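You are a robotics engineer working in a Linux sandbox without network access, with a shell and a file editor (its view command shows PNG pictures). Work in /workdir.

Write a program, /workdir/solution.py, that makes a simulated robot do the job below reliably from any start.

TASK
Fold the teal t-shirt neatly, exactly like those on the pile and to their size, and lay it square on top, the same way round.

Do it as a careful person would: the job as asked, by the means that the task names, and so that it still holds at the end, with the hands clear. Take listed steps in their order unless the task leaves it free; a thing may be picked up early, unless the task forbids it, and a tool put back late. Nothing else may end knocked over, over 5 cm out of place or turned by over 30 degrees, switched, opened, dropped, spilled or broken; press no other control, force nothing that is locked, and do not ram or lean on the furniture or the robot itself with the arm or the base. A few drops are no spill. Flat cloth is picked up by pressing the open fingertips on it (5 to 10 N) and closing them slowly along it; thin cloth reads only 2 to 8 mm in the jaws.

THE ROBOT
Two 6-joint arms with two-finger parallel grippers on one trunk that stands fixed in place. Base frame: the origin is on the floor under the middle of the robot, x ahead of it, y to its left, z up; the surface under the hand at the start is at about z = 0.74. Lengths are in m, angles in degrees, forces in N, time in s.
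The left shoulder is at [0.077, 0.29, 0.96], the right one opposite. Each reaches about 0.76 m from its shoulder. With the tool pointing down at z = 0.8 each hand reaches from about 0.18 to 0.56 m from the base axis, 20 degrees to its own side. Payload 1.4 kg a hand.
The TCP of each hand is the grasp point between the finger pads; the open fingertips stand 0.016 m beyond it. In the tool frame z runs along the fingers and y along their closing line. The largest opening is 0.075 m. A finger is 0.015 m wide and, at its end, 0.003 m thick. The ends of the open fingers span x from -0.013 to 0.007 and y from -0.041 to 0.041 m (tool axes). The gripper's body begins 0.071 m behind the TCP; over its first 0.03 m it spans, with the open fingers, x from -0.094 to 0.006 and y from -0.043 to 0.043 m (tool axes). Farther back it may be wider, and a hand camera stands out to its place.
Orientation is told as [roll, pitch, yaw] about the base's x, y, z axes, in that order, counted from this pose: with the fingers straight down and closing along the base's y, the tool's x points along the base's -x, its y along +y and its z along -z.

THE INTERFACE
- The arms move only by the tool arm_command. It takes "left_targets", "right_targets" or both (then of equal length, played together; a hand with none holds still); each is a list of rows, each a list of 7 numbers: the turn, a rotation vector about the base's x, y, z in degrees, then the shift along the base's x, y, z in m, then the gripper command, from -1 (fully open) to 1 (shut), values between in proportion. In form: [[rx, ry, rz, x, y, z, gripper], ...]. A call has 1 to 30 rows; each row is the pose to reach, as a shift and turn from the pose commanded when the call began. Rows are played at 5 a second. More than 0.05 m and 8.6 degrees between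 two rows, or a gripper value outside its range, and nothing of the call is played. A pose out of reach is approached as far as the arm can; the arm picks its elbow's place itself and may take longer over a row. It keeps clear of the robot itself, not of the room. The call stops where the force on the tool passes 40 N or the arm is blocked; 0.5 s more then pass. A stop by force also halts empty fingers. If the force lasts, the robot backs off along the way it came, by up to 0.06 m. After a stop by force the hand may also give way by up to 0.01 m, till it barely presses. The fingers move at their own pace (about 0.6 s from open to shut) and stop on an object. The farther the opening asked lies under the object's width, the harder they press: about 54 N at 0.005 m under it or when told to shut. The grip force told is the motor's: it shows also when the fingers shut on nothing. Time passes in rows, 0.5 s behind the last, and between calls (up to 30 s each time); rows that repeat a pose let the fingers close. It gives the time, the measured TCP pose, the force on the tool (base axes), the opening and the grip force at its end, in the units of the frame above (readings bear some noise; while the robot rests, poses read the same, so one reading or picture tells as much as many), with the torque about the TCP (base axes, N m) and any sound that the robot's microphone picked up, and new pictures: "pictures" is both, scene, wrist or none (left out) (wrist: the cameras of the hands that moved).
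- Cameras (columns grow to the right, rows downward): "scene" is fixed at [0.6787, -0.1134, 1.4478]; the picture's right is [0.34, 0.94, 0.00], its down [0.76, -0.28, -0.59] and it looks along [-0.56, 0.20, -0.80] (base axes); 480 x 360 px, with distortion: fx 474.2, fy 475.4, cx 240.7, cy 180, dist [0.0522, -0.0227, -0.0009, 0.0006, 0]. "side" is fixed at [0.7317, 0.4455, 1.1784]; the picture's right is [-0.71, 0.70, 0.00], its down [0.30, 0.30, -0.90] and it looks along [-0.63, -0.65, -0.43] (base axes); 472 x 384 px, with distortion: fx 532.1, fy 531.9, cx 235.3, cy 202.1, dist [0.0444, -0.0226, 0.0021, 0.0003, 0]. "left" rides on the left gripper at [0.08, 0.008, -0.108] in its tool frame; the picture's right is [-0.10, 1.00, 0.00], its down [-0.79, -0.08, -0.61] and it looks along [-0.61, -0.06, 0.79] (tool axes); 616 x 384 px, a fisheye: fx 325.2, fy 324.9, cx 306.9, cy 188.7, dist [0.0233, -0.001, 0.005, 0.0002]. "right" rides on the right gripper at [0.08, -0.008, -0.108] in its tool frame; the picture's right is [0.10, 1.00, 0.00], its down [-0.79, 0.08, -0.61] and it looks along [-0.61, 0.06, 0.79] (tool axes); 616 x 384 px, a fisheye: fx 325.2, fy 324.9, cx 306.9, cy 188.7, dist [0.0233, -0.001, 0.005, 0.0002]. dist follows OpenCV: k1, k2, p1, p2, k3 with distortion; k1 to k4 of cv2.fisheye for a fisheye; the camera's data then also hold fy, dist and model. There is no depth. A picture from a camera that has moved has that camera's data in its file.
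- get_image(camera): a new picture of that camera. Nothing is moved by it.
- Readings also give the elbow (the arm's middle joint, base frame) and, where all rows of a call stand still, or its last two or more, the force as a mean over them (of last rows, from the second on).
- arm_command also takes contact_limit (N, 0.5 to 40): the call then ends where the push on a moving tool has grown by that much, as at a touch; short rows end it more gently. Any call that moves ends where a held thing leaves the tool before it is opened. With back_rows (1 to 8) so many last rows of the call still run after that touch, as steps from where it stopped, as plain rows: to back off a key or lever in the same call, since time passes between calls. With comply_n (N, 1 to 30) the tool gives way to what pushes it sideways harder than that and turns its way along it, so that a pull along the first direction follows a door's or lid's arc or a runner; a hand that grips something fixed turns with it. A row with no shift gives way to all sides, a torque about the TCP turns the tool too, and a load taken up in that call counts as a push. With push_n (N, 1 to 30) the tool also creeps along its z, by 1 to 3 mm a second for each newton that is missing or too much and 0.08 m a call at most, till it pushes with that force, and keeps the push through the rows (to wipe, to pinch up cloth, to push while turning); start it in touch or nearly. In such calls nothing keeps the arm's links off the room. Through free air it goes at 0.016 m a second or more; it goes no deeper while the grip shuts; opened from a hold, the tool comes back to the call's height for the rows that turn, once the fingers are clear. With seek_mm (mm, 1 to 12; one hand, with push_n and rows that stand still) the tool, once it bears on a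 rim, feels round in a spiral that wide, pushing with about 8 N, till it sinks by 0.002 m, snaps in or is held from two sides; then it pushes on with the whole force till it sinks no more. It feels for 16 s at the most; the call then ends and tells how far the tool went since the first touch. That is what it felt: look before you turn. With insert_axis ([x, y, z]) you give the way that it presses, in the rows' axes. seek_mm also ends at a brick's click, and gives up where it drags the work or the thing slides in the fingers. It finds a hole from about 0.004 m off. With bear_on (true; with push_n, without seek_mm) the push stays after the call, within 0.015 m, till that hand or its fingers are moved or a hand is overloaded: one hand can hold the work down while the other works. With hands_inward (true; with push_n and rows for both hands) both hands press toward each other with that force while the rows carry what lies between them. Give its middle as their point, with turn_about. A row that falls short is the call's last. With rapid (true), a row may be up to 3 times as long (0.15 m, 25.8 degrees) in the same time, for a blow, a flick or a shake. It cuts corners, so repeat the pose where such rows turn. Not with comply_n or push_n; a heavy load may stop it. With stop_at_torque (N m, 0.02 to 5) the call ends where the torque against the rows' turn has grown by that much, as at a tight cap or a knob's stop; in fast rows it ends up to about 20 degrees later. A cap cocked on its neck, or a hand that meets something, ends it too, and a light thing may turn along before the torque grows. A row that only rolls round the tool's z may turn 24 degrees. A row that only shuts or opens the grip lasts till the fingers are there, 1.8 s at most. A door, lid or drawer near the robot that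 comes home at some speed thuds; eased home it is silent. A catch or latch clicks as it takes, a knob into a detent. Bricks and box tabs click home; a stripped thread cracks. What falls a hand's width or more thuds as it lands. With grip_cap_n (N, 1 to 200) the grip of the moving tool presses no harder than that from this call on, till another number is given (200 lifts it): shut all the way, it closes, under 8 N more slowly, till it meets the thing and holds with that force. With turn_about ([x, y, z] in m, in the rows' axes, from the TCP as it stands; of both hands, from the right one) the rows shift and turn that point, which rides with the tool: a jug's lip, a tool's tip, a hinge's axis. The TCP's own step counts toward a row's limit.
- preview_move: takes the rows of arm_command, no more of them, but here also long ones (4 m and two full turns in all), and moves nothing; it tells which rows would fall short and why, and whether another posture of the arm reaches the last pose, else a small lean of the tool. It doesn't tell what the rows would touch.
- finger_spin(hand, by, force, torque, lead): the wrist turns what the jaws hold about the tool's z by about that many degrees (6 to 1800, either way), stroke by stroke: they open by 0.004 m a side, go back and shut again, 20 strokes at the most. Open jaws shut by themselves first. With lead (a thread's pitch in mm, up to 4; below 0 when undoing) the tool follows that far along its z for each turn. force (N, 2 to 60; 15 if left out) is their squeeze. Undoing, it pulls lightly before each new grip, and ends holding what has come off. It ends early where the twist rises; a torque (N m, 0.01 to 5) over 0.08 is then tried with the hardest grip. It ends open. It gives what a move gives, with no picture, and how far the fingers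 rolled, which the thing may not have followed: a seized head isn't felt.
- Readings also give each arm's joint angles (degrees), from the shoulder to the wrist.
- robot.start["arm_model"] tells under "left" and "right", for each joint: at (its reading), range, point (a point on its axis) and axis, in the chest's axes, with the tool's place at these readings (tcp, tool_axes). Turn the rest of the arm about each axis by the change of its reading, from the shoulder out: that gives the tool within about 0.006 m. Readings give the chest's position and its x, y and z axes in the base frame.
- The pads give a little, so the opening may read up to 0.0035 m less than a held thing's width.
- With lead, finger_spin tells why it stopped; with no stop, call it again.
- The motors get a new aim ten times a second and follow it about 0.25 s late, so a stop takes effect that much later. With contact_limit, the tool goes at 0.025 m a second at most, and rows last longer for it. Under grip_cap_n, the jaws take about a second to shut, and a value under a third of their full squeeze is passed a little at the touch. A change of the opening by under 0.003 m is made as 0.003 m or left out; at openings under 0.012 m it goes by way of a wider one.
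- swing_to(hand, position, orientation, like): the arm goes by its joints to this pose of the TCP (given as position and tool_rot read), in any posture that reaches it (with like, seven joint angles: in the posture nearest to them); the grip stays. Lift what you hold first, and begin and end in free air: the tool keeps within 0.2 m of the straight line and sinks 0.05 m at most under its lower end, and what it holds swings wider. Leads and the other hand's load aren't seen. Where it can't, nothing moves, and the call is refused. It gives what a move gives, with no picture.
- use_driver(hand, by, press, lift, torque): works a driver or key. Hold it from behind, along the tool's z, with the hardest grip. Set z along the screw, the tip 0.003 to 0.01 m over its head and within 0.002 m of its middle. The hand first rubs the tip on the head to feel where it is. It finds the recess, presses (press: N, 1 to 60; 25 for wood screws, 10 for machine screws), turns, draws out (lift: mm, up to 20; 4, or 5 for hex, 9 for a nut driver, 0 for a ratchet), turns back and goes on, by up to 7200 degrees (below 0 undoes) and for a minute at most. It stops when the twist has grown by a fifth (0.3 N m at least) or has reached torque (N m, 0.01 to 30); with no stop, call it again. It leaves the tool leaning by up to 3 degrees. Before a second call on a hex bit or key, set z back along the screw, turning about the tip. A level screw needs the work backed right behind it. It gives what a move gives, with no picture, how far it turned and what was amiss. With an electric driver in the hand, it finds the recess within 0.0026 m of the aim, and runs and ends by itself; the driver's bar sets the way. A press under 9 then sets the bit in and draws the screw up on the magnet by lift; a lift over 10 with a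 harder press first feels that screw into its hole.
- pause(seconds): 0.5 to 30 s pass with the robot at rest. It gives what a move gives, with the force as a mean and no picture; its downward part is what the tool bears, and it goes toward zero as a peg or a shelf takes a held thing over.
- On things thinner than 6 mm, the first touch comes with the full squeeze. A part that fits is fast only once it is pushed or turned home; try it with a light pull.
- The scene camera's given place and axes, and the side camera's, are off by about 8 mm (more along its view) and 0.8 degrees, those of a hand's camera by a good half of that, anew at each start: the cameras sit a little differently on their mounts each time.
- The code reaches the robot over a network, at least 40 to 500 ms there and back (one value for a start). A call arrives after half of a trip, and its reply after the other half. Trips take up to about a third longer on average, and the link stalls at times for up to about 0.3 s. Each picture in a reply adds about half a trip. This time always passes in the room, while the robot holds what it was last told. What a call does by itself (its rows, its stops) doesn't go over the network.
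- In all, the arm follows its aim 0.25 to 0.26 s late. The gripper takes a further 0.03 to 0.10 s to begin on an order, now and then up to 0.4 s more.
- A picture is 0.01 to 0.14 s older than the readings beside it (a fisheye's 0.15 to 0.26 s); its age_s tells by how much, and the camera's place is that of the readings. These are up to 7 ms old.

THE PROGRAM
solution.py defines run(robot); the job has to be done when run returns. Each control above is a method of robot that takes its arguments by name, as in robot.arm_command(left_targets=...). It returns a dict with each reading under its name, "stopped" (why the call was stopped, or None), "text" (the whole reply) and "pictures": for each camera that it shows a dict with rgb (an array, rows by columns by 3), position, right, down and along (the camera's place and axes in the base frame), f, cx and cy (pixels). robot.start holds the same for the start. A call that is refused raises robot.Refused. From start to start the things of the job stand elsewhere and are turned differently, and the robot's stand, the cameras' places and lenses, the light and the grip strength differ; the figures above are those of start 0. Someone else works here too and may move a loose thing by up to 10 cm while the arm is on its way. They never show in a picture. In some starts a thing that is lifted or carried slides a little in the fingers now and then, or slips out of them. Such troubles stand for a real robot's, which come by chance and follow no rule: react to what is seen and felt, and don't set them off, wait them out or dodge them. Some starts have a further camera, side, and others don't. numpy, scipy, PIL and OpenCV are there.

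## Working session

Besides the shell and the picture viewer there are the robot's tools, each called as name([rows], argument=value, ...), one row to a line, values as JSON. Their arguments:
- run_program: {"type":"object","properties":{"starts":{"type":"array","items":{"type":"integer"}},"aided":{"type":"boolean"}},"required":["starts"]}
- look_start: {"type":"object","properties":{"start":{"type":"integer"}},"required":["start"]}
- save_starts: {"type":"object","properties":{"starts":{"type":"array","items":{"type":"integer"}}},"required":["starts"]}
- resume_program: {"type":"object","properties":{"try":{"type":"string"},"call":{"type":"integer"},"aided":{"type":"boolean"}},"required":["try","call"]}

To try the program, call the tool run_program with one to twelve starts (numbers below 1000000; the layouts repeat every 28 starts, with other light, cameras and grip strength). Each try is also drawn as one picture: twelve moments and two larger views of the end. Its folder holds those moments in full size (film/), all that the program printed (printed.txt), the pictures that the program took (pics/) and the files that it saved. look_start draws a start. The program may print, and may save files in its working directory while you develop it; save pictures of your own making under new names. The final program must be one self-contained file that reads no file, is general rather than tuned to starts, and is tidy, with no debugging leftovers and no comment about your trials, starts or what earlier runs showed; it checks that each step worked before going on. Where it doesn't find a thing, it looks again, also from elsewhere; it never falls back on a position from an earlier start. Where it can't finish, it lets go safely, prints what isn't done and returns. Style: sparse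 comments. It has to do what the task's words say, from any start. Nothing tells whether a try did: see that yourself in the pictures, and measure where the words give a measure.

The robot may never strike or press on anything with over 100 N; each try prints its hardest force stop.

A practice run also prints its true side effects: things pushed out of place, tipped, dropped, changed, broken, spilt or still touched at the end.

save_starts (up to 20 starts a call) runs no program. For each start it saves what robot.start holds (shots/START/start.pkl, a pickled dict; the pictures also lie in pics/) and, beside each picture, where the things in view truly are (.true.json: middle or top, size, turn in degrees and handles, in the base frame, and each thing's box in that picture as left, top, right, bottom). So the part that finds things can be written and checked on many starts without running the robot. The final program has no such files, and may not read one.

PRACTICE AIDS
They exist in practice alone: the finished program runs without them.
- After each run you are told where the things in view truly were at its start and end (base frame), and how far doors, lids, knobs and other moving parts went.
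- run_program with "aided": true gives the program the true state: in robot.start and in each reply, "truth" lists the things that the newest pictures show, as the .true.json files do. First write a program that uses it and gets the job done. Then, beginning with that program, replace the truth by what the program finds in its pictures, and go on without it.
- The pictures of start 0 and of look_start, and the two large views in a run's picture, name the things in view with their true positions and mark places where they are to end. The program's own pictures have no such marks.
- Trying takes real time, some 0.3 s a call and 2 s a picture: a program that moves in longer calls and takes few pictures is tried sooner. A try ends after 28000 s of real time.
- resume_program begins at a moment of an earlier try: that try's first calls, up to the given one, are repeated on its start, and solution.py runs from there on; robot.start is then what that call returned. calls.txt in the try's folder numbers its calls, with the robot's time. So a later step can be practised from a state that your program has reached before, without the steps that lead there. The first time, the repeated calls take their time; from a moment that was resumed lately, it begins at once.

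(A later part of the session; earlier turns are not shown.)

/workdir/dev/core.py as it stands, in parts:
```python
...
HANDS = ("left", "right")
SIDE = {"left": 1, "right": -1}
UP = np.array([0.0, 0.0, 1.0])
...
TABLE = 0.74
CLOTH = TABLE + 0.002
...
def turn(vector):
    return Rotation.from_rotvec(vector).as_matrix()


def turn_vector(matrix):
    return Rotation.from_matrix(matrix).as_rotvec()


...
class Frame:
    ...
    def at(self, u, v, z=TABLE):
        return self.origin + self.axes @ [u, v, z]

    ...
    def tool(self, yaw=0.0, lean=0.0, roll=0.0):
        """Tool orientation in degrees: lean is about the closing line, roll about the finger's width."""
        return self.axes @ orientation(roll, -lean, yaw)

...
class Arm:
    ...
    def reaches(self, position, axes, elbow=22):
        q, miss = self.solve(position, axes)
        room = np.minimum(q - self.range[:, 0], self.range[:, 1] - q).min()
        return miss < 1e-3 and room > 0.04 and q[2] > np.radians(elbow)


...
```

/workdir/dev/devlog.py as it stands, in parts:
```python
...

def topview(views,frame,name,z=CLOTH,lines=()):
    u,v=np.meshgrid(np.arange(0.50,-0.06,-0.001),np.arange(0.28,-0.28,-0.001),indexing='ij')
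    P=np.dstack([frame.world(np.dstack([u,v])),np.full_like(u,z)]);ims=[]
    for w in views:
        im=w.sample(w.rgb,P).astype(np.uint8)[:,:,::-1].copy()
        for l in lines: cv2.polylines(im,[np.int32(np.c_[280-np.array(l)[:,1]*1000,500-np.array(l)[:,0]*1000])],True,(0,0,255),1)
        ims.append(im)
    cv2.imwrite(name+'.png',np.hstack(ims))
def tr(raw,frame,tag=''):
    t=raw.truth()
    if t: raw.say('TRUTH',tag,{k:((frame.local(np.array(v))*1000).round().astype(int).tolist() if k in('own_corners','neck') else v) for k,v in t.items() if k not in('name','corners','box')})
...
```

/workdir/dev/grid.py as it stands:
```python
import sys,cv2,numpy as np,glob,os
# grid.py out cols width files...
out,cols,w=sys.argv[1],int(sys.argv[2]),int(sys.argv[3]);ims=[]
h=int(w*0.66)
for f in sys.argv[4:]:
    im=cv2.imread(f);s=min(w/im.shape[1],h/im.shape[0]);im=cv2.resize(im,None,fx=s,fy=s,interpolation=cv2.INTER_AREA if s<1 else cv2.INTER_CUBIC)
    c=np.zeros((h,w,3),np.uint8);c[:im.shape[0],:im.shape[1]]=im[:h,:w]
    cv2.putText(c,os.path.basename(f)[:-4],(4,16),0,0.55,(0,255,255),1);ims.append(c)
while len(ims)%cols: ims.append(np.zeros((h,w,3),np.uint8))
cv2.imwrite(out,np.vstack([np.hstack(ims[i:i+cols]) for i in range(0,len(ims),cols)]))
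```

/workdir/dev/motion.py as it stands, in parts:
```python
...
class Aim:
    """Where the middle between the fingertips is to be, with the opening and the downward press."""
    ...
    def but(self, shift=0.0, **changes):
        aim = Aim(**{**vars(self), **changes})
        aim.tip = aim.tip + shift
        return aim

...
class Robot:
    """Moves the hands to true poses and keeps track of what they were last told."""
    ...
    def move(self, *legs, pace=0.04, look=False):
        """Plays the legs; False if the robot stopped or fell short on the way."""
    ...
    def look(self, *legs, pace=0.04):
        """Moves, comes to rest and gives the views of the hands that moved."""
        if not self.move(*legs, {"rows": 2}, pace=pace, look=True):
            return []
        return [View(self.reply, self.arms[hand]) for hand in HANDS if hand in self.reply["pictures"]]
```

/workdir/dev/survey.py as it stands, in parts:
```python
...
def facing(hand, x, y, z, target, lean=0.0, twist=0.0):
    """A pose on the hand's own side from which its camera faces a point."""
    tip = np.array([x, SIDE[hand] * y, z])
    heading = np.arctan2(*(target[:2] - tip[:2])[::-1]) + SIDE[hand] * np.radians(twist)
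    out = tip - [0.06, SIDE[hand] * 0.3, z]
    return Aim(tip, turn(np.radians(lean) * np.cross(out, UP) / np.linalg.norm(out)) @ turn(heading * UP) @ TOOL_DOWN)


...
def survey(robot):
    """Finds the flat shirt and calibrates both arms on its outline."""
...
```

```bash
cd /workdir/runs; python3 ../dev/grid.py /tmp/g.png 1 1800 009_start0/top.png 009_start13/top.png 009_start19/top.png; grep TRUTH 009_start*/trace.txt
```

```text
009_start0/trace.txt:TRUTH  {'centre': [0.455, 0.002, 0.745], 'top_z': 0.772, 'own_corners': [[11, -158], [70, 161], [339, -44], [357, -237]], 'lies_open': 0.79, 'neck': [437, 18]}
009_start0/trace.txt:TRUTH  {'centre': [0.452, 0.021, 0.748], 'top_z': 0.781, 'own_corners': [[35, -124], [74, 159], [338, -43], [309, -11]], 'lies_open': 0.54, 'neck': [436, 3]}
009_start13/trace.txt:TRUTH  {'centre': [0.471, -0.005, 0.745], 'top_z': 0.779, 'own_corners': [[15, -156], [61, 146], [274, 168], [355, -243]], 'lies_open': 0.84, 'neck': [443, 10]}
009_start13/trace.txt:TRUTH  {'centre': [0.467, 0.001, 0.747], 'top_z': 0.78, 'own_corners': [[49, -113], [59, 140], [272, 168], [309, -217]], 'lies_open': 0.7, 'neck': [440, 6]}
009_start17/trace.txt:TRUTH  {'centre': [0.446, -0.026, 0.746], 'top_z': 0.773, 'own_corners': [[11, -160], [15, 41], [302, 44], [353, -241]], 'lies_open': 0.74, 'neck': [439, 11]}
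009_start17/trace.txt:TRUTH  {'centre': [0.449, -0.006, 0.749], 'top_z': 0.78, 'own_corners': [[12, -82], [18, 42], [308, 35], [346, 41]], 'lies_open': 0.49, 'neck': [440, -8]}
009_start19/trace.txt:TRUTH  {'centre': [0.477, -0.011, 0.744], 'top_z': 0.766, 'own_corners': [[0, -153], [16, 29], [315, 231], [344, -251]], 'lies_open': 0.91, 'neck': [438, 0]}
009_start19/trace.txt:TRUTH  {'centre': [0.487, 0.01, 0.747], 'top_z': 0.77, 'own_corners': [[55, -152], [23, 23], [324, 226], [381, -17]], 'lies_open': 0.67, 'neck': [438, -11]}
```

View /tmp/g.png

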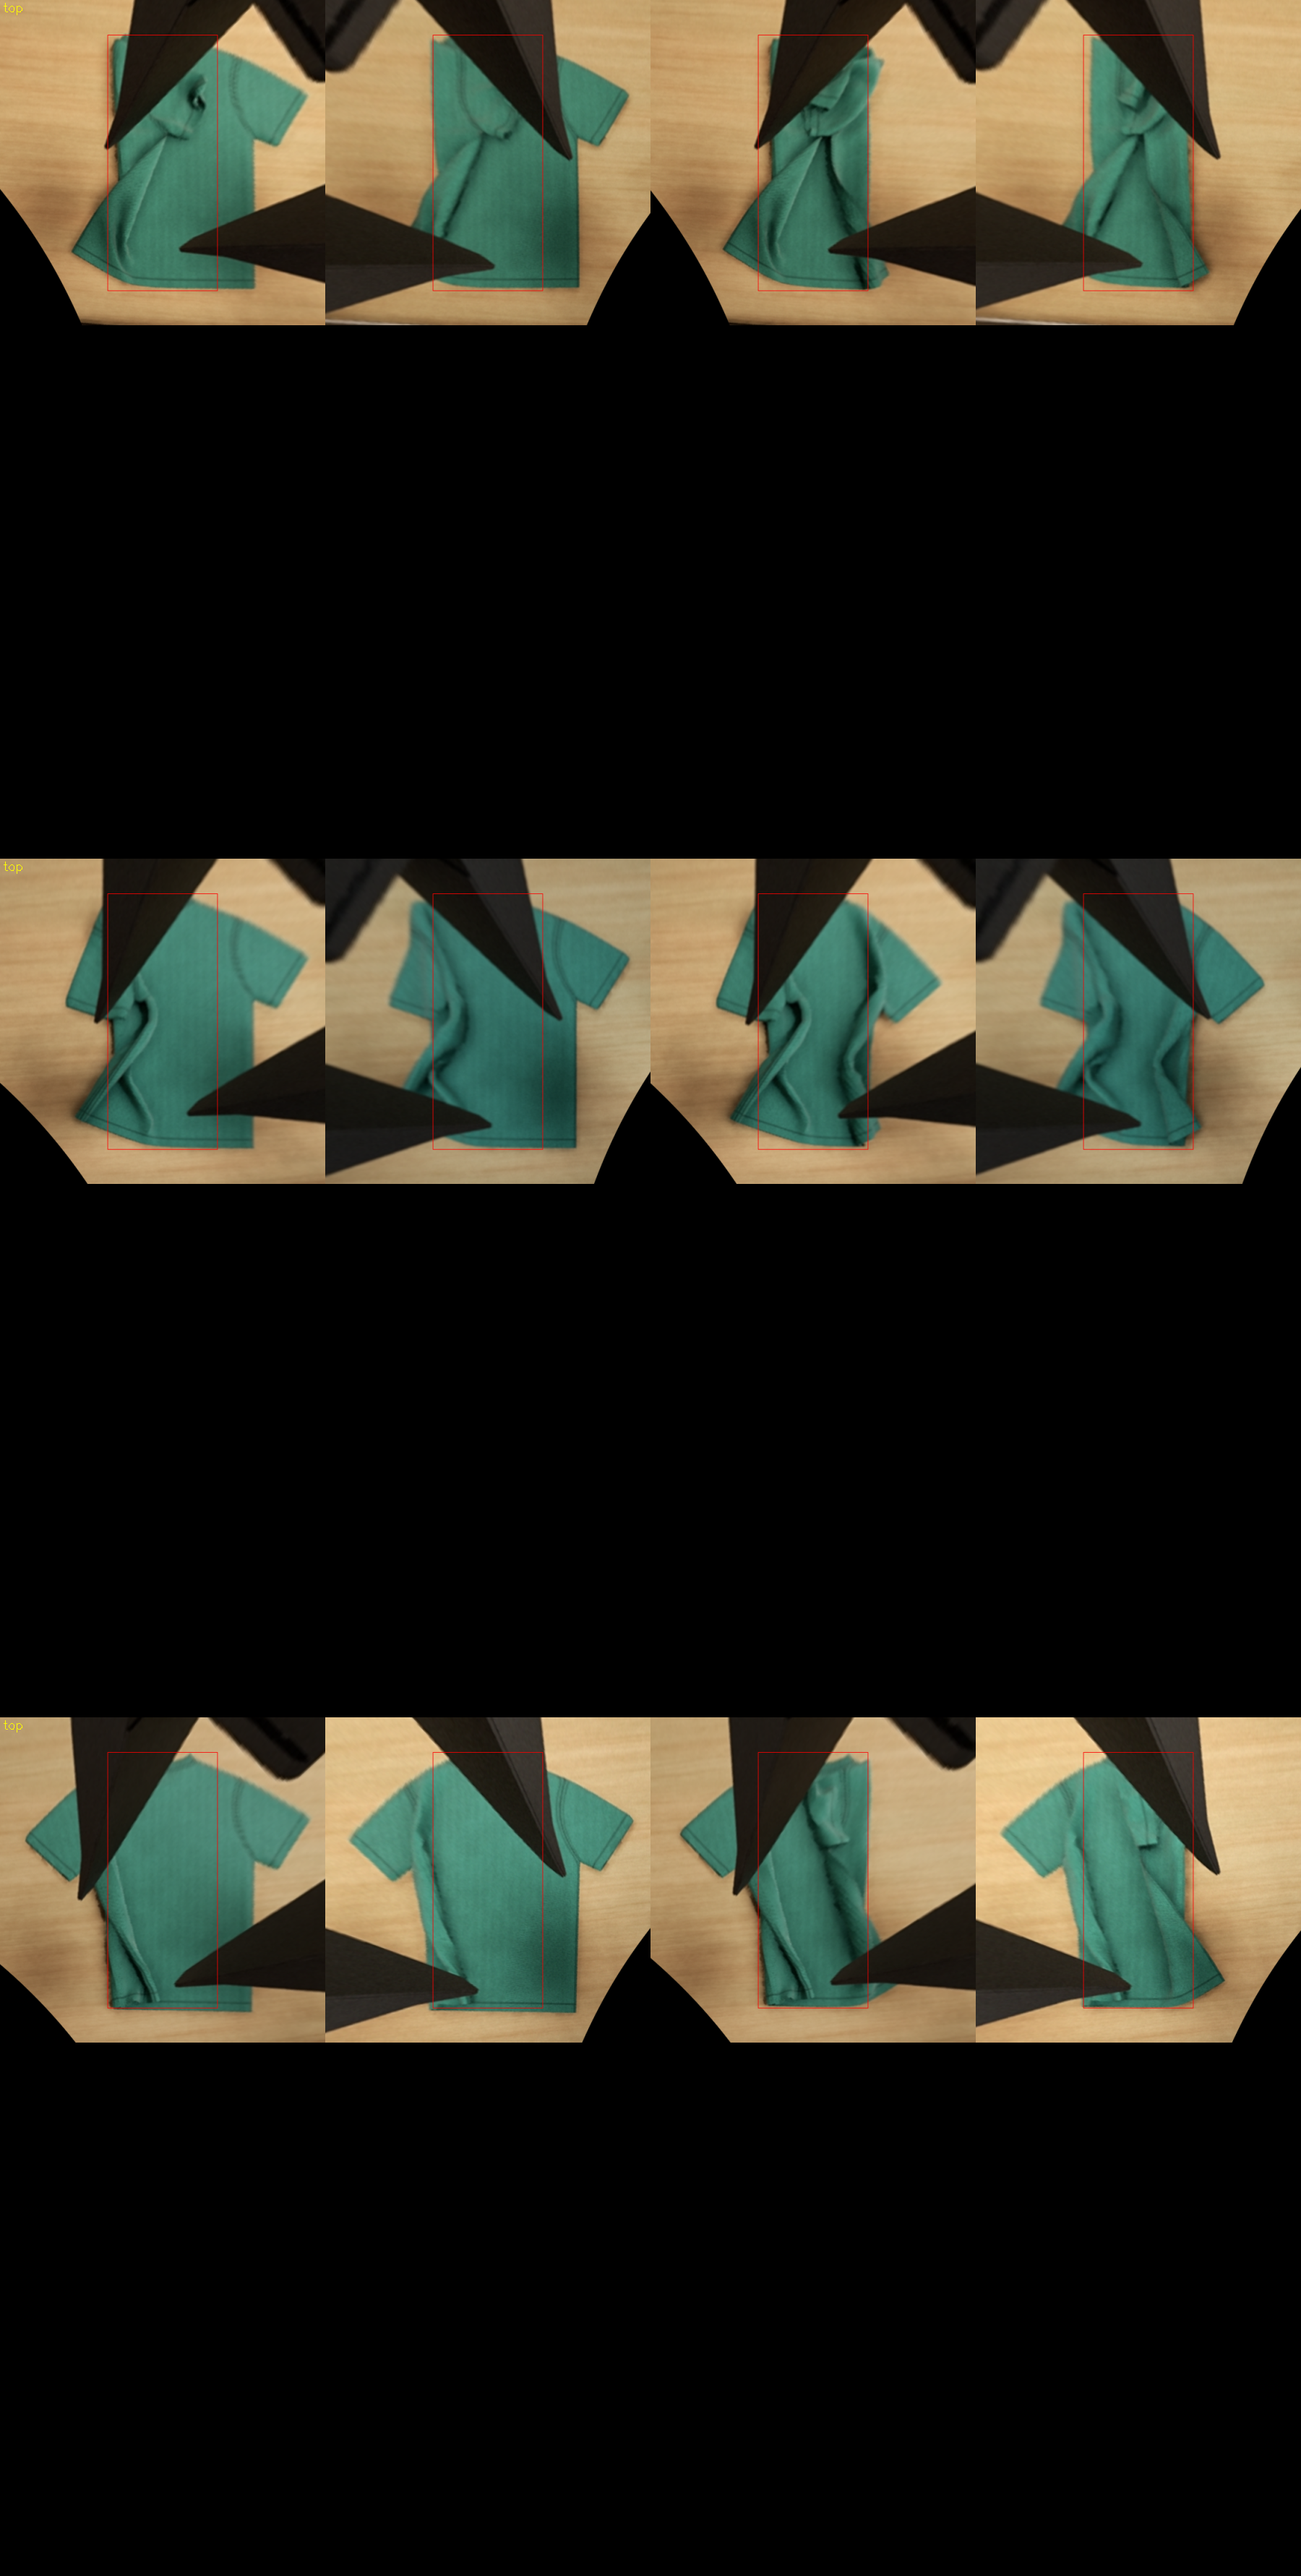

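save_starts(starts=[45,73,101,129,157,185,213,241,269,297,325,353])

```text
shots/45: start.pkl, pics/000_scene.true.json, pics/000_right.true.json, pics/000_left.true.json, pics/000_side.true.json
shots/73: start.pkl, pics/000_scene.true.json, pics/000_right.true.json, pics/000_left.true.json, pics/000_side.true.json
shots/101: start.pkl, pics/000_scene.true.json, pics/000_right.true.json, pics/000_left.true.json, pics/000_side.true.json
shots/129: start.pkl, pics/000_scene.true.json, pics/000_right.true.json, pics/000_left.true.json, pics/000_side.true.json
shots/157: start.pkl, pics/000_scene.true.json, pics/000_right.true.json, pics/000_left.true.json, pics/000_side.true.json
shots/185: start.pkl, pics/000_scene.true.json, pics/000_right.true.json, pics/000_left.true.json, pics/000_side.true.json
shots/213: start.pkl, pics/000_scene.true.json, pics/000_right.true.json, pics/000_left.true.json, pics/000_side.true.json
shots/241: start.pkl, pics/000_scene.true.json, pics/000_right.true.json, pics/000_left.true.json, pics/000_side.true.json
shots/269: start.pkl, pics/000_scene.true.json, pics/000_right.true.json, pics/000_left.true.json, pics/000_side.true.json
shots/297: start.pkl, pics/000_scene.true.json, pics/000_right.true.json, pics/000_left.true.json, pics/000_side.true.json
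shots/325: start.pkl, pics/000_scene.true.json, pics/000_right.true.json, pics/000_left.true.json, pics/000_side.true.json
shots/353: start.pkl, pics/000_scene.true.json, pics/000_right.true.json, pics/000_left.true.json, pics/000_side.true.json
```

```bash
cd /workdir/dev; cat grid.py lib.py; cat e3.py | head -70; python3 - <<'E'
import json,glob
for s in range(28):
    seen={}
    for f in glob.glob(f'/workdir/shots/{s}/**/*.true.json',recursive=True):
        d=json.load(open(f))
        for t in (d if isinstance(d,list) else d.get('things',d)):
            if t['name'].startswith('folded') and t['centre'][2]>0.785: seen=t
    print(s,seen.get('centre'),{k:v for k,v in seen.items() if k in('yaw','turn')})
E
```

```text
import sys,cv2,numpy as np,glob,os
# grid.py out cols width files...
out,cols,w=sys.argv[1],int(sys.argv[2]),int(sys.argv[3]);ims=[]
h=int(w*0.66)
for f in sys.argv[4:]:
    im=cv2.imread(f);s=min(w/im.shape[1],h/im.shape[0]);im=cv2.resize(im,None,fx=s,fy=s,interpolation=cv2.INTER_AREA if s<1 else cv2.INTER_CUBIC)
    c=np.zeros((h,w,3),np.uint8);c[:im.shape[0],:im.shape[1]]=im[:h,:w]
    cv2.putText(c,os.path.basename(f)[:-4],(4,16),0,0.55,(0,255,255),1);ims.append(c)
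while len(ims)%cols: ims.append(np.zeros((h,w,3),np.uint8))
cv2.imwrite(out,np.vstack([np.hstack(ims[i:i+cols]) for i in range(0,len(ims),cols)]))
from kin import *
import pickle,json,glob,os
exec(open('/workdir/dev/cam.py').read())
def shot(s): return pickle.load(open(f'/workdir/shots/{s}/start.pkl','rb'))
def truth(s):
    sh=None;pl=None
    for f in glob.glob(f'/workdir/shots/{s}/pics/*.true.json'):
        for x in json.load(open(f))['things']:
            if 'neck' in x: sh=x
            elif pl is None or x['centre'][2]>pl['centre'][2]: pl=x
    return sh,pl
def loadpic(f):
    d=json.load(open(f[:-4]+'.json')); d['rgb']=cv2.imread(f)[:,:,::-1].copy(); return d
exec(open('/workdir/dev/seg.py').read())
from scipy.optimize import least_squares
HALF=np.array([[0,.1665],[.2602,.165],[.2453,.2045],[.332,.2585],[.342,.253],[.397,.153],[.429,.074],[.443,.052],[.431,.033],[.427,0]])
def poly(h): return np.vstack([h,h[-2::-1]*[1,-1]])
def sdist(P,poly):
    a=poly;b=np.roll(poly,-1,0);d=b-a
    t=np.clip(((P[:,None]-a)*d).sum(2)/(d*d).sum(1),0,1)
    e=P[:,None]-(a+t[...,None]*d);D=np.linalg.norm(e,axis=2);k=D.argmin(1);i=np.arange(len(P))
    return D[i,k]*np.sign(d[k,0]*e[i,k,1]-d[k,1]*e[i,k,0])
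PL=poly(HALF)

def other(h): return 'right' if h=='left' else 'left'
def least_lean(arm,frame,points,yaw=0,roll=0):
    for lean in range(0,46,3):
        if all(arm.reaches(Aim(p,frame.tool(yaw,lean,roll)).tcp,frame.tool(yaw,lean,roll)) for p in points): return lean
    return 45
def pinch(robot,grips,force=6,rows=4):
    # grips: hand -> (inner finger point, outward direction, span, axes)
    op={h:Aim(p+o*w/2,R,w) for h,(p,o,w,R) in grips.items()}
    shut={h:Aim(p+o*0.002,R,0,force) for h,(p,o,w,R) in grips.items()}
    robot.move({h:a.but(UP*0.04) for h,a in op.items()},{**{h:a.but(UP*0.006) for h,a in op.items()},'rows':2},{**{h:a.but(press=force) for h,a in op.items()},'rows':2},{'rows':1},{**shut,'rows':rows},{'rows':2},look=True)
    return {h:a.but(press=0) for h,a in shut.items()}
def fold_side(robot,shirt,far,P):
    s=SIDE[far];near=other(far);d=P['d'];vf=P['vf']
    spots={near:(P['uh'],0.1665-d),far:(0.315,0.248-d)}
    out=s*shirt.axes[:,1];grips={};lean={}
    for h,(u,v) in spots.items():
        lean[h]=least_lean(robot.arms[h],shirt,[shirt.at(u,s*v),shirt.at(u,s*(2*vf-v-0.03))])
        grips[h]=(shirt.at(u,s*v,TABLE+0.001+0.005*np.sin(np.radians(lean[h]))),out,d+0.008,shirt.tool(0,lean[h]))
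    robot.robot.say('lean',lean)
    robot.move({h:Aim(p+UP*0.08,R,w) for h,(p,o,w,R) in grips.items()})
    held=pinch(robot,grips)
    legs=[]
    for phi in np.linspace(0,np.pi,11)[1:]:
        leg={}
        for h,(u,v) in spots.items():
            r=v-vf;t=phi/np.pi
            roll=s*P['roll']*t if h==near else 0
            leg[h]=Aim(shirt.at(u,s*(vf+r*np.cos(phi)),TABLE+0.002+P['h']*r*np.sin(phi)+0.012*min(1,t*4)),turn(np.radians(roll)*shirt.axes[:,0])@held[h].axes,0)
        legs.append(leg)
    robot.move(*legs[:5],look=True);robot.robot.get_image(camera='scene')
    robot.move(*legs[5:],look=True);robot.robot.get_image(camera='scene')
    end=legs[-1]
    robot.move({**{h:a.but(-out*0.018,opening=0.04) for h,a in end.items()},'rows':2},{h:a.but(-out*0.035+UP*0.012,opening=0.04) for h,a in end.items()},{h:a.but(-out*0.04+UP*0.08,opening=0.04) for h,a in end.items()},look=True)
def overview(robot,shirt):
    return robot.look({h:facing(h,0.29,0.12,0.97,shirt.at(0.2,0)) for h in HANDS})
def experiment(raw):
    P=dict(d=0.036,vf=0.088,uh=0.04,h=0.8,roll=0)
    P.update({13:{},19:dict(roll=40),14:dict(roll=40,h=0.5),22:dict(uh=0.07,d=0.032,roll=20)}[layout(raw)])
    robot=Robot(raw);shirt=survey(robot)
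    box=[[0,.0945],[.44,.0945],[.44,-.0945],[0,-.0945]]
    for far in HANDS:
        fold_side(robot,shirt,far,P)
        topview(overview(robot,shirt),shirt,'top_'+far,lines=[box]);tr(raw,shirt)
0 [0.368, -0.428, 0.792] {'yaw': -64.0}
1 [0.385, -0.306, 0.792] {'yaw': -118.0}
2 [0.562, -0.273, 0.792] {'yaw': -106.0}
3 [0.345, -0.4, 0.792] {'yaw': -115.0}
4 [0.398, -0.348, 0.792] {'yaw': -78.0}
5 [0.334, -0.321, 0.792] {'yaw': -74.0}
6 [0.525, -0.467, 0.792] {'yaw': -84.0}
7 [0.432, -0.331, 0.792] {'yaw': -116.0}
8 [0.505, -0.303, 0.792] {'yaw': -98.0}
9 [0.523, -0.334, 0.792] {'yaw': -98.0}
10 [0.34, -0.431, 0.792] {'yaw': -76.0}
11 [0.4, -0.312, 0.792] {'yaw': -107.0}
12 [0.416, -0.481, 0.792] {'yaw': -84.0}
13 [0.479, -0.452, 0.792] {'yaw': -64.0}
14 [0.459, -0.471, 0.792] {'yaw': -96.0}
15 [0.399, -0.346, 0.792] {'yaw': -87.0}
16 [0.559, -0.318, 0.792] {'yaw': -67.0}
17 [0.407, -0.444, 0.792] {'yaw': -76.0}
18 [0.435, -0.43, 0.792] {'yaw': -65.0}
19 [0.295, -0.397, 0.792] {'yaw': -90.0}
20 [0.356, -0.314, 0.792] {'yaw': -99.0}
21 [0.482, -0.425, 0.792] {'yaw': -104.0}
22 [0.488, -0.308, 0.792] {'yaw': -85.0}
23 [0.377, -0.344, 0.792] {'yaw': -91.0}
24 [0.476, -0.351, 0.792] {'yaw': -117.0}
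25 [0.469, -0.533, 0.792] {'yaw': -109.0}
26 [0.401, -0.319, 0.792] {'yaw': -110.0}
27 [0.453, -0.531, 0.792] {'yaw': -67.0}
```

```bash
cd /workdir/dev; cat > grid.py <<'E'
import sys,cv2,numpy as np,glob,os
# grid.py out cols width files...
out,cols,w=sys.argv[1],int(sys.argv[2]),int(sys.argv[3]);ims=[]
fs=[f for f in sys.argv[4:] if os.path.exists(f)]
h=max(int(w*cv2.imread(f).shape[0]/cv2.imread(f).shape[1]) for f in fs)
for f in fs:
    im=cv2.imread(f);s=min(w/im.shape[1],h/im.shape[0]);im=cv2.resize(im,None,fx=s,fy=s,interpolation=cv2.INTER_AREA if s<1 else cv2.INTER_CUBIC)
    c=np.zeros((h,w,3),np.uint8);c[:im.shape[0],:im.shape[1]]=im[:h,:w]
    tag=[p for p in f.split('/') if 'start' in p];tag=(tag[0].split('start')[1]+' ' if tag else '')+os.path.basename(f)[:-4]
    cv2.putText(c,tag,(4,16),0,0.55,(0,255,255),1);ims.append(c)
while len(ims)%cols: ims.append(np.zeros((h,w,3),np.uint8))
cv2.imwrite(out,np.vstack([np.hstack(ims[i:i+cols]) for i in range(0,len(ims),cols)]))
E
cat > mk.py <<'E'
import sys,pickle,glob,os
keys={}
for f in glob.glob('/workdir/shots/*/start.pkl'):
    p=pickle.load(open(f,'rb'))['pictures']['left'];keys[(float(p['f']),float(p['cx']),float(p['cy']))]=int(f.split('/')[-2])
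src=''.join(open('/workdir/dev/'+n).read() for n in sys.argv[1:])
src+='\nKEYS=%r\ndef number(raw):\n    p=raw.start["pictures"]["left"];return KEYS.get((float(p["f"]),float(p["cx"]),float(p["cy"])))\n'%keys
open('/workdir/solution.py','w').write(src);compile(src,'s','exec');print(len(keys),'keys')
E
python3 - <<'E'
import re
s=open('/workdir/dev/devlog.py').read()
s=s.replace("def topview(views,frame,name,z=CLOTH,lines=()):\n    u,v=np.meshgrid(np.arange(0.50,-0.06,-0.001),np.arange(0.28,-0.28,-0.001),indexing='ij')","def topview(views,frame,name,z=CLOTH,lines=(),half=0.28,top=0.5,low=-0.06):\n    u,v=np.meshgrid(np.arange(top,low,-0.001),np.arange(half,-half,-0.001),indexing='ij')")
s=s.replace("280-np.array(l)[:,1]*1000,500-np.array(l)[:,0]*1000","(half-np.array(l)[:,1])*1000,(top-np.array(l)[:,0])*1000")
open('/workdir/dev/devlog.py','w').write(s)
E
cat > e5.py <<'E'

def other(h): return 'right' if h=='left' else 'left'
def ok(arm,p,R): return arm.reaches(Aim(p,R).tcp,R)
def least_lean(arm,frame,points,yaw=0,roll=0):
    for lean in range(0,46,3):
        if all(ok(arm,p,frame.tool(yaw,lean,roll)) for p in points): return lean
    return 45
def stretch(arm,p,R):
    out=(p-arm.points[0])*[1,1,0];ax=np.cross(out,UP)/np.linalg.norm(out)
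    for a in range(0,60,3):
        if ok(arm,p,turn(np.radians(a)*ax)@R): break
    return turn(np.radians(a)*ax)@R
def pinch(robot,grips,force=6,rows=4):
    op={h:Aim(p+o*w/2,R,w) for h,(p,o,w,R) in grips.items()}
    shut={h:Aim(p+o*0.002,R,0,force) for h,(p,o,w,R) in grips.items()}
    robot.move({h:a.but(UP*0.04) for h,a in op.items()},{**{h:a.but(UP*0.006) for h,a in op.items()},'rows':2},{**{h:a.but(press=force) for h,a in op.items()},'rows':2},{'rows':1},{**shut,'rows':rows},{'rows':2})
    return {h:a.but(press=0) for h,a in shut.items()}
def fold_one(robot,shirt,h,u,ve,H,to=None,bulge=0,roll=0,n=10,d=0.036,vf=0.088,rel=1):
    s=SIDE[h];v=ve-d;out=s*shirt.axes[:,1];arm=robot.arms[h]
    u1,v1=to or (u,2*vf-v)
    lean=least_lean(arm,shirt,[shirt.at(u,s*v)])
    R=shirt.tool(0,lean);p=shirt.at(u,s*v,TABLE+0.001+0.005*np.sin(np.radians(lean)))
    robot.move({h:Aim(p+UP*0.08,R,d+0.008)})
    pinch(robot,{h:(p,out,d+0.008,R)})
    R1=stretch(arm,shirt.at(u1,s*(v1-0.04),TABLE+0.03),turn(np.radians(s*roll)*shirt.axes[:,0])@R)
    legs=[]
    for t in np.linspace(0,1,n+1)[1:]:
        k=(1-np.cos(t*np.pi))/2*0.5+t*0.5;b=np.sin(t*np.pi)**0.6 if t<1 else 0
        legs.append({h:Aim(shirt.at(u+k*(u1-u)+bulge*b,s*(v+k*(v1-v)),TABLE+0.002+H*b+0.012*min(1,t*4)),turn(t*turn_vector(R1@R.T))@R,0)})
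    robot.move(*legs,pace=0.048)
    a=legs[-1][h]
    if rel==1: robot.move({h:a.but(-out*0.018,opening=0.04),'rows':2},{h:a.but(-out*0.035+UP*0.012,opening=0.04)},{h:a.but(-out*0.02+UP*0.08,opening=0.04)})
    if rel==2: robot.move({h:a.but(-out*0.008,opening=0.02),'rows':2},{h:a.but(-out*0.045,opening=0.02),'rows':3},{h:a.but(-out*0.04+UP*0.08,opening=0.02)})
def overview(robot,shirt):
    aims={}
    for h in HANDS:
        s=SIDE[h];p=shirt.at(0.2,s*0.14,0.96);aims[h]=Aim(p,stretch(robot.arms[h],p,shirt.tool(-90*s,8)))
    return robot.look(aims)
def experiment(raw):
    T=(0.325,0.254);M=(0.30,0.239);L=(0.28,0.226)
    V={45:[(*T,0.02),(*T,0.02)],73:[(*T,0.04),(*T,0.04)],101:[(*M,0.02),(*M,0.02)],129:[(*M,0.04),(*M,0.04)],
       157:[(*L,0.02),(*L,0.02)],185:[(*T,0.03,None,-0.03),(*T,0.03,None,-0.03)],213:[(*M,0.03,None,0,40),(*M,0.03,None,0,40)],241:[(*M,0.03,None,0,0,5),(*M,0.03,None,0,0,5)],
       269:0.03,297:0.06,325:[(*M,0.03,None,0.02),(*M,0.03,None,0.02)],353:[(*M,0.03,None,0,0,18),(*M,0.03,None,0,0,18)]}[number(raw)]
    robot=Robot(raw);shirt=survey(robot)
    box=[[0,.0945],[.44,.0945],[.44,-.0945],[0,-.0945]]
    for i,h in enumerate(HANDS):
        robot.move({other(h):facing(other(h),0.33,0.27,0.93,shirt.at(0.2,0))})
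        if isinstance(V,list): fold_one(robot,shirt,h,*V[i],rel=1+i)
        else:
            fold_one(robot,shirt,h,0.05,0.1665,0.025,rel=1+i)
            fold_one(robot,shirt,h,0.308,0.228,V,to=(0.325,-0.042),rel=1+i)
    views=overview(robot,shirt);tr(raw,shirt)
    topview(views,shirt,'top',z=TABLE+0.012,lines=[box],half=0.17,top=0.48,low=-0.03)
E
python3 mk.py core.py motion.py survey.py devlog.py e5.py
```

```text
1 keys
```

run_program(starts=[45,73,101,129,157,185,213,241,269,297,325,353], aided=true)

```text
start 45: the program ran to its end; ended at 47 s after 16 calls; force stops 0; side effects: none; picture: runs/011_start45/film.png
truly, at the start (base frame, m): teal t-shirt middle [0.448, 0.002, 0.742], its own corners (two of the hem, then the upper outer ends) [[0.203, -0.143, 0.742], [0.232, 0.189, 0.742], [0.585, 0.243, 0.743], [0.54, -0.259, 0.743]], the middle of its top edge [0.65, -0.016, 0.742], 100% lying open; folded teal t-shirt middle [0.407, -0.444, 0.792], turned -76.0 degrees; folded teal t-shirt middle [0.419, -0.44, 0.771], turned -75.0 degrees; folded teal t-shirt middle [0.412, -0.434, 0.75], turned -77.0 degrees
truly, at the end (base frame, m): teal t-shirt middle [0.449, -0.004, 0.748], its own corners (two of the hem, then the upper outer ends) [[0.215, -0.064, 0.747], [0.242, 0.1, 0.754], [0.542, -0.013, 0.748], [0.542, 0.023, 0.779]], the middle of its top edge [0.648, -0.018, 0.742], 50% lying open; folded teal t-shirt middle [0.407, -0.444, 0.792], turned -76.0 degrees; folded teal t-shirt middle [0.419, -0.44, 0.771], turned -75.0 degrees; folded teal t-shirt middle [0.412, -0.434, 0.75], turned -77.0 degrees

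start 73: the program ran to its end; ended at 43 s after 16 calls; force stops 0; side effects: none; picture: runs/011_start73/film.png
truly, at the start (base frame, m): teal t-shirt middle [0.448, 0.002, 0.742], its own corners (two of the hem, then the upper outer ends) [[0.203, -0.143, 0.742], [0.232, 0.189, 0.742], [0.585, 0.243, 0.743], [0.54, -0.259, 0.743]], the middle of its top edge [0.65, -0.016, 0.742], 100% lying open; folded teal t-shirt middle [0.407, -0.444, 0.792], turned -76.0 degrees; folded teal t-shirt middle [0.419, -0.44, 0.771], turned -75.0 degrees; folded teal t-shirt middle [0.412, -0.434, 0.75], turned -77.0 degrees
truly, at the end (base frame, m): teal t-shirt middle [0.451, -0.002, 0.748], its own corners (two of the hem, then the upper outer ends) [[0.217, -0.06, 0.747], [0.245, 0.104, 0.751], [0.555, -0.01, 0.757], [0.535, 0.006, 0.778]], the middle of its top edge [0.65, -0.02, 0.742], 52% lying open; folded teal t-shirt middle [0.407, -0.444, 0.792], turned -76.0 degrees; folded teal t-shirt middle [0.419, -0.44, 0.771], turned -75.0 degrees; folded teal t-shirt middle [0.412, -0.434, 0.75], turned -77.0 degrees

start 101: the program ran to its end; ended at 45 s after 16 calls; force stops 0; side effects: none; picture: runs/011_start101/film.png
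truly, at the start (base frame, m): teal t-shirt middle [0.448, 0.002, 0.742], its own corners (two of the hem, then the upper outer ends) [[0.203, -0.143, 0.742], [0.232, 0.189, 0.742], [0.585, 0.243, 0.743], [0.54, -0.259, 0.743]], the middle of its top edge [0.65, -0.016, 0.742], 100% lying open; folded teal t-shirt middle [0.407, -0.444, 0.792], turned -76.0 degrees; folded teal t-shirt middle [0.419, -0.44, 0.771], turned -75.0 degrees; folded teal t-shirt middle [0.412, -0.434, 0.75], turned -77.0 degrees
truly, at the end (base frame, m): teal t-shirt middle [0.45, -0.004, 0.749], its own corners (two of the hem, then the upper outer ends) [[0.216, -0.062, 0.747], [0.248, 0.093, 0.754], [0.546, -0.017, 0.749], [0.539, 0.016, 0.782]], the middle of its top edge [0.649, -0.022, 0.742], 50% lying open; folded teal t-shirt middle [0.407, -0.444, 0.792], turned -76.0 degrees; folded teal t-shirt middle [0.419, -0.44, 0.771], turned -75.0 degrees; folded teal t-shirt middle [0.412, -0.434, 0.75], turned -77.0 degrees

start 129: the program ran to its end; ended at 43 s after 16 calls; force stops 0; side effects: none; picture: runs/011_start129/film.png
truly, at the start (base frame, m): teal t-shirt middle [0.448, 0.002, 0.742], its own corners (two of the hem, then the upper outer ends) [[0.203, -0.143, 0.742], [0.232, 0.189, 0.742], [0.585, 0.243, 0.743], [0.54, -0.259, 0.743]], the middle of its top edge [0.65, -0.016, 0.742], 100% lying open; folded teal t-shirt middle [0.407, -0.444, 0.792], turned -76.0 degrees; folded teal t-shirt middle [0.419, -0.44, 0.771], turned -75.0 degrees; folded teal t-shirt middle [0.412, -0.434, 0.75], turned -77.0 degrees
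truly, at the end (base frame, m): teal t-shirt middle [0.45, -0.004, 0.749], its own corners (two of the hem, then the upper outer ends) [[0.217, -0.062, 0.747], [0.243, 0.09, 0.757], [0.552, -0.003, 0.749], [0.559, 0.032, 0.771]], the middle of its top edge [0.649, -0.017, 0.742], 49% lying open; folded teal t-shirt middle [0.407, -0.444, 0.792], turned -76.0 degrees; folded teal t-shirt middle [0.419, -0.44, 0.771], turned -75.0 degrees; folded teal t-shirt middle [0.412, -0.434, 0.75], turned -77.0 degrees

start 157: the program ran to its end; ended at 50 s after 16 calls; force stops 0; side effects: none; picture: runs/011_start157/film.png
truly, at the start (base frame, m): teal t-shirt middle [0.448, 0.002, 0.742], its own corners (two of the hem, then the upper outer ends) [[0.203, -0.143, 0.742], [0.232, 0.189, 0.742], [0.585, 0.243, 0.743], [0.54, -0.259, 0.743]], the middle of its top edge [0.65, -0.016, 0.742], 100% lying open; folded teal t-shirt middle [0.407, -0.444, 0.792], turned -76.0 degrees; folded teal t-shirt middle [0.419, -0.44, 0.771], turned -75.0 degrees; folded teal t-shirt middle [0.412, -0.434, 0.75], turned -77.0 degrees
truly, at the end (base frame, m): teal t-shirt middle [0.449, -0.007, 0.749], its own corners (two of the hem, then the upper outer ends) [[0.217, -0.062, 0.747], [0.242, 0.096, 0.757], [0.545, -0.018, 0.749], [0.555, 0.026, 0.774]], the middle of its top edge [0.649, -0.021, 0.742], 50% lying open; folded teal t-shirt middle [0.407, -0.444, 0.792], turned -76.0 degrees; folded teal t-shirt middle [0.419, -0.44, 0.771], turned -75.0 degrees; folded teal t-shirt middle [0.412, -0.434, 0.75], turned -77.0 degrees

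start 185: the program ran to its end; ended at 45 s after 16 calls; force stops 0; side effects: none; picture: runs/011_start185/film.png
truly, at the start (base frame, m): teal t-shirt middle [0.448, 0.002, 0.742], its own corners (two of the hem, then the upper outer ends) [[0.203, -0.143, 0.742], [0.232, 0.189, 0.742], [0.585, 0.243, 0.743], [0.54, -0.259, 0.743]], the middle of its top edge [0.65, -0.016, 0.742], 100% lying open; folded teal t-shirt middle [0.407, -0.444, 0.792], turned -76.0 degrees; folded teal t-shirt middle [0.419, -0.44, 0.771], turned -75.0 degrees; folded teal t-shirt middle [0.412, -0.434, 0.75], turned -77.0 degrees
truly, at the end (base frame, m): teal t-shirt middle [0.449, -0.003, 0.748], its own corners (two of the hem, then the upper outer ends) [[0.215, -0.064, 0.747], [0.243, 0.103, 0.751], [0.547, -0.004, 0.749], [0.548, 0.015, 0.78]], the middle of its top edge [0.649, -0.019, 0.742], 52% lying open; folded teal t-shirt middle [0.407, -0.444, 0.792], turned -76.0 degrees; folded teal t-shirt middle [0.419, -0.44, 0.771], turned -75.0 degrees; folded teal t-shirt middle [0.412, -0.434, 0.75], turned -77.0 degrees

start 213: the program ran to its end; ended at 41 s after 16 calls; force stops 0; side effects: none; picture: runs/011_start213/film.png
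truly, at the start (base frame, m): teal t-shirt middle [0.448, 0.002, 0.742], its own corners (two of the hem, then the upper outer ends) [[0.203, -0.143, 0.742], [0.232, 0.189, 0.742], [0.585, 0.243, 0.743], [0.54, -0.259, 0.743]], the middle of its top edge [0.65, -0.016, 0.742], 100% lying open; folded teal t-shirt middle [0.407, -0.444, 0.792], turned -76.0 degrees; folded teal t-shirt middle [0.419, -0.44, 0.771], turned -75.0 degrees; folded teal t-shirt middle [0.412, -0.434, 0.75], turned -77.0 degrees
truly, at the end (base frame, m): teal t-shirt middle [0.449, -0.005, 0.749], its own corners (two of the hem, then the upper outer ends) [[0.217, -0.036, 0.748], [0.244, 0.099, 0.753], [0.539, -0.02, 0.749], [0.548, 0.033, 0.772]], the middle of its top edge [0.648, -0.022, 0.742], 49% lying open; folded teal t-shirt middle [0.407, -0.444, 0.792], turned -76.0 degrees; folded teal t-shirt middle [0.419, -0.44, 0.771], turned -75.0 degrees; folded teal t-shirt middle [0.412, -0.434, 0.75], turned -77.0 degrees

start 241: the program ran to its end; ended at 47 s after 16 calls; force stops 0; side effects: none; picture: runs/011_start241/film.png
truly, at the start (base frame, m): teal t-shirt middle [0.448, 0.002, 0.742], its own corners (two of the hem, then the upper outer ends) [[0.203, -0.143, 0.742], [0.232, 0.189, 0.742], [0.585, 0.243, 0.743], [0.54, -0.259, 0.743]], the middle of its top edge [0.65, -0.016, 0.742], 100% lying open; folded teal t-shirt middle [0.407, -0.444, 0.792], turned -76.0 degrees; folded teal t-shirt middle [0.419, -0.44, 0.771], turned -75.0 degrees; folded teal t-shirt middle [0.412, -0.434, 0.75], turned -77.0 degrees
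truly, at the end (base frame, m): teal t-shirt middle [0.45, -0.004, 0.749], its own corners (two of the hem, then the upper outer ends) [[0.213, -0.047, 0.747], [0.245, 0.092, 0.757], [0.547, -0.012, 0.749], [0.557, 0.034, 0.768]], the middle of its top edge [0.649, -0.021, 0.742], 48% lying open; folded teal t-shirt middle [0.407, -0.444, 0.792], turned -76.0 degrees; folded teal t-shirt middle [0.419, -0.44, 0.771], turned -75.0 degrees; folded teal t-shirt middle [0.412, -0.434, 0.75], turned -77.0 degrees

start 269: the program ran to its end; ended at 44 s after 16 calls; force stops 0; side effects: none; picture: runs/011_start269/film.png
truly, at the start (base frame, m): teal t-shirt middle [0.448, 0.002, 0.742], its own corners (two of the hem, then the upper outer ends) [[0.203, -0.143, 0.742], [0.232, 0.189, 0.742], [0.585, 0.243, 0.743], [0.54, -0.259, 0.743]], the middle of its top edge [0.65, -0.016, 0.742], 100% lying open; folded teal t-shirt middle [0.407, -0.444, 0.792], turned -76.0 degrees; folded teal t-shirt middle [0.419, -0.44, 0.771], turned -75.0 degrees; folded teal t-shirt middle [0.412, -0.434, 0.75], turned -77.0 degrees
truly, at the end (base frame, m): teal t-shirt middle [0.45, -0.006, 0.748], its own corners (two of the hem, then the upper outer ends) [[0.216, -0.061, 0.747], [0.244, 0.1, 0.755], [0.542, -0.035, 0.759], [0.538, -0.003, 0.784]], the middle of its top edge [0.649, -0.022, 0.742], 52% lying open; folded teal t-shirt middle [0.407, -0.444, 0.792], turned -76.0 degrees; folded teal t-shirt middle [0.419, -0.44, 0.771], turned -75.0 degrees; folded teal t-shirt middle [0.412, -0.434, 0.75], turned -77.0 degrees

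start 297: the program ran to its end; ended at 51 s after 16 calls; force stops 0; side effects: none; picture: runs/011_start297/film.png
truly, at the start (base frame, m): teal t-shirt middle [0.448, 0.002, 0.742], its own corners (two of the hem, then the upper outer ends) [[0.203, -0.143, 0.742], [0.232, 0.189, 0.742], [0.585, 0.243, 0.743], [0.54, -0.259, 0.743]], the middle of its top edge [0.65, -0.016, 0.742], 100% lying open; folded teal t-shirt middle [0.407, -0.444, 0.792], turned -76.0 degrees; folded teal t-shirt middle [0.419, -0.44, 0.771], turned -75.0 degrees; folded teal t-shirt middle [0.412, -0.434, 0.75], turned -77.0 degrees
truly, at the end (base frame, m): teal t-shirt middle [0.449, -0.005, 0.748], its own corners (two of the hem, then the upper outer ends) [[0.212, -0.068, 0.746], [0.243, 0.102, 0.752], [0.553, -0.011, 0.749], [0.554, 0.032, 0.764]], the middle of its top edge [0.649, -0.02, 0.742], 52% lying open; folded teal t-shirt middle [0.407, -0.444, 0.792], turned -76.0 degrees; folded teal t-shirt middle [0.419, -0.44, 0.771], turned -75.0 degrees; folded teal t-shirt middle [0.412, -0.434, 0.75], turned -77.0 degrees

start 325: the program ran to its end; ended at 45 s after 16 calls; force stops 0; side effects: none; picture: runs/011_start325/film.png
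truly, at the start (base frame, m): teal t-shirt middle [0.448, 0.002, 0.742], its own corners (two of the hem, then the upper outer ends) [[0.203, -0.143, 0.742], [0.232, 0.189, 0.742], [0.585, 0.243, 0.743], [0.54, -0.259, 0.743]], the middle of its top edge [0.65, -0.016, 0.742], 100% lying open; folded teal t-shirt middle [0.407, -0.444, 0.792], turned -76.0 degrees; folded teal t-shirt middle [0.419, -0.44, 0.771], turned -75.0 degrees; folded teal t-shirt middle [0.412, -0.434, 0.75], turned -77.0 degrees
truly, at the end (base frame, m): teal t-shirt middle [0.45, -0.003, 0.749], its own corners (two of the hem, then the upper outer ends) [[0.218, -0.039, 0.748], [0.243, 0.095, 0.755], [0.553, -0.016, 0.749], [0.549, 0.039, 0.77]], the middle of its top edge [0.648, -0.023, 0.742], 48% lying open; folded teal t-shirt middle [0.407, -0.444, 0.792], turned -76.0 degrees; folded teal t-shirt middle [0.419, -0.44, 0.771], turned -75.0 degrees; folded teal t-shirt middle [0.412, -0.434, 0.75], turned -77.0 degrees

start 353: the program ran to its end; ended at 41 s after 16 calls; force stops 0; side effects: none; picture: runs/011_start353/film.png
truly, at the start (base frame, m): teal t-shirt middle [0.448, 0.002, 0.742], its own corners (two of the hem, then the upper outer ends) [[0.203, -0.143, 0.742], [0.232, 0.189, 0.742], [0.585, 0.243, 0.743], [0.54, -0.259, 0.743]], the middle of its top edge [0.65, -0.016, 0.742], 100% lying open; folded teal t-shirt middle [0.407, -0.444, 0.792], turned -76.0 degrees; folded teal t-shirt middle [0.419, -0.44, 0.771], turned -75.0 degrees; folded teal t-shirt middle [0.412, -0.434, 0.75], turned -77.0 degrees
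truly, at the end (base frame, m): teal t-shirt middle [0.449, -0.005, 0.748], its own corners (two of the hem, then the upper outer ends) [[0.215, -0.06, 0.747], [0.245, 0.098, 0.747], [0.535, -0.014, 0.749], [0.549, 0.015, 0.78]], the middle of its top edge [0.649, -0.021, 0.742], 52% lying open; folded teal t-shirt middle [0.407, -0.444, 0.792], turned -76.0 degrees; folded teal t-shirt middle [0.419, -0.44, 0.771], turned -75.0 degrees; folded teal t-shirt middle [0.412, -0.434, 0.75], turned -77.0 degrees
```

```bash
cd /workdir/runs; grep KEYS= ../solution.py; python3 ../dev/grid.py /tmp/g.png 4 500 011_start*/top.png; cd ../dev; sed -i "s/p=pickle.load(open(f,'rb'))\['pictures'\]\['left'\];keys\[.*\]=int/p=pickle.load(open(f,'rb'));keys[tuple(map(float,list(p['left_joint angles'][:4])+list(p['right_joint angles'][:4])))]=int/; s/p=raw.start\[\"pictures\"\]\[\"left\"\];return KEYS.get(.*)\\\\n'/p=raw.start;k=np.array(list(p[\"left_joint angles\"][:4])+list(p[\"right_joint angles\"][:4]));return KEYS[min(KEYS,key=lambda c:np.abs(k-c).sum())]\\\\n'/" mk.py; cat mk.py; python3 mk.py core.py motion.py survey.py devlog.py e5.py; ls ../shots | wc -l
```

```text
KEYS={(325.2, 306.9, 188.7): 241}
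import sys,pickle,glob,os
keys={}
for f in glob.glob('/workdir/shots/*/start.pkl'):
    p=pickle.load(open(f,'rb'));keys[tuple(map(float,list(p['left_joint angles'][:4])+list(p['right_joint angles'][:4])))]=int(f.split('/')[-2])
src=''.join(open('/workdir/dev/'+n).read() for n in sys.argv[1:])
src+='\nKEYS=%r\ndef number(raw):\n    p=raw.start;k=np.array(list(p["left_joint angles"][:4])+list(p["right_joint angles"][:4]));return KEYS[min(KEYS,key=lambda c:np.abs(k-c).sum())]\n'%keys
open('/workdir/solution.py','w').write(src);compile(src,'s','exec');print(len(keys),'keys')
40 keys
40
```

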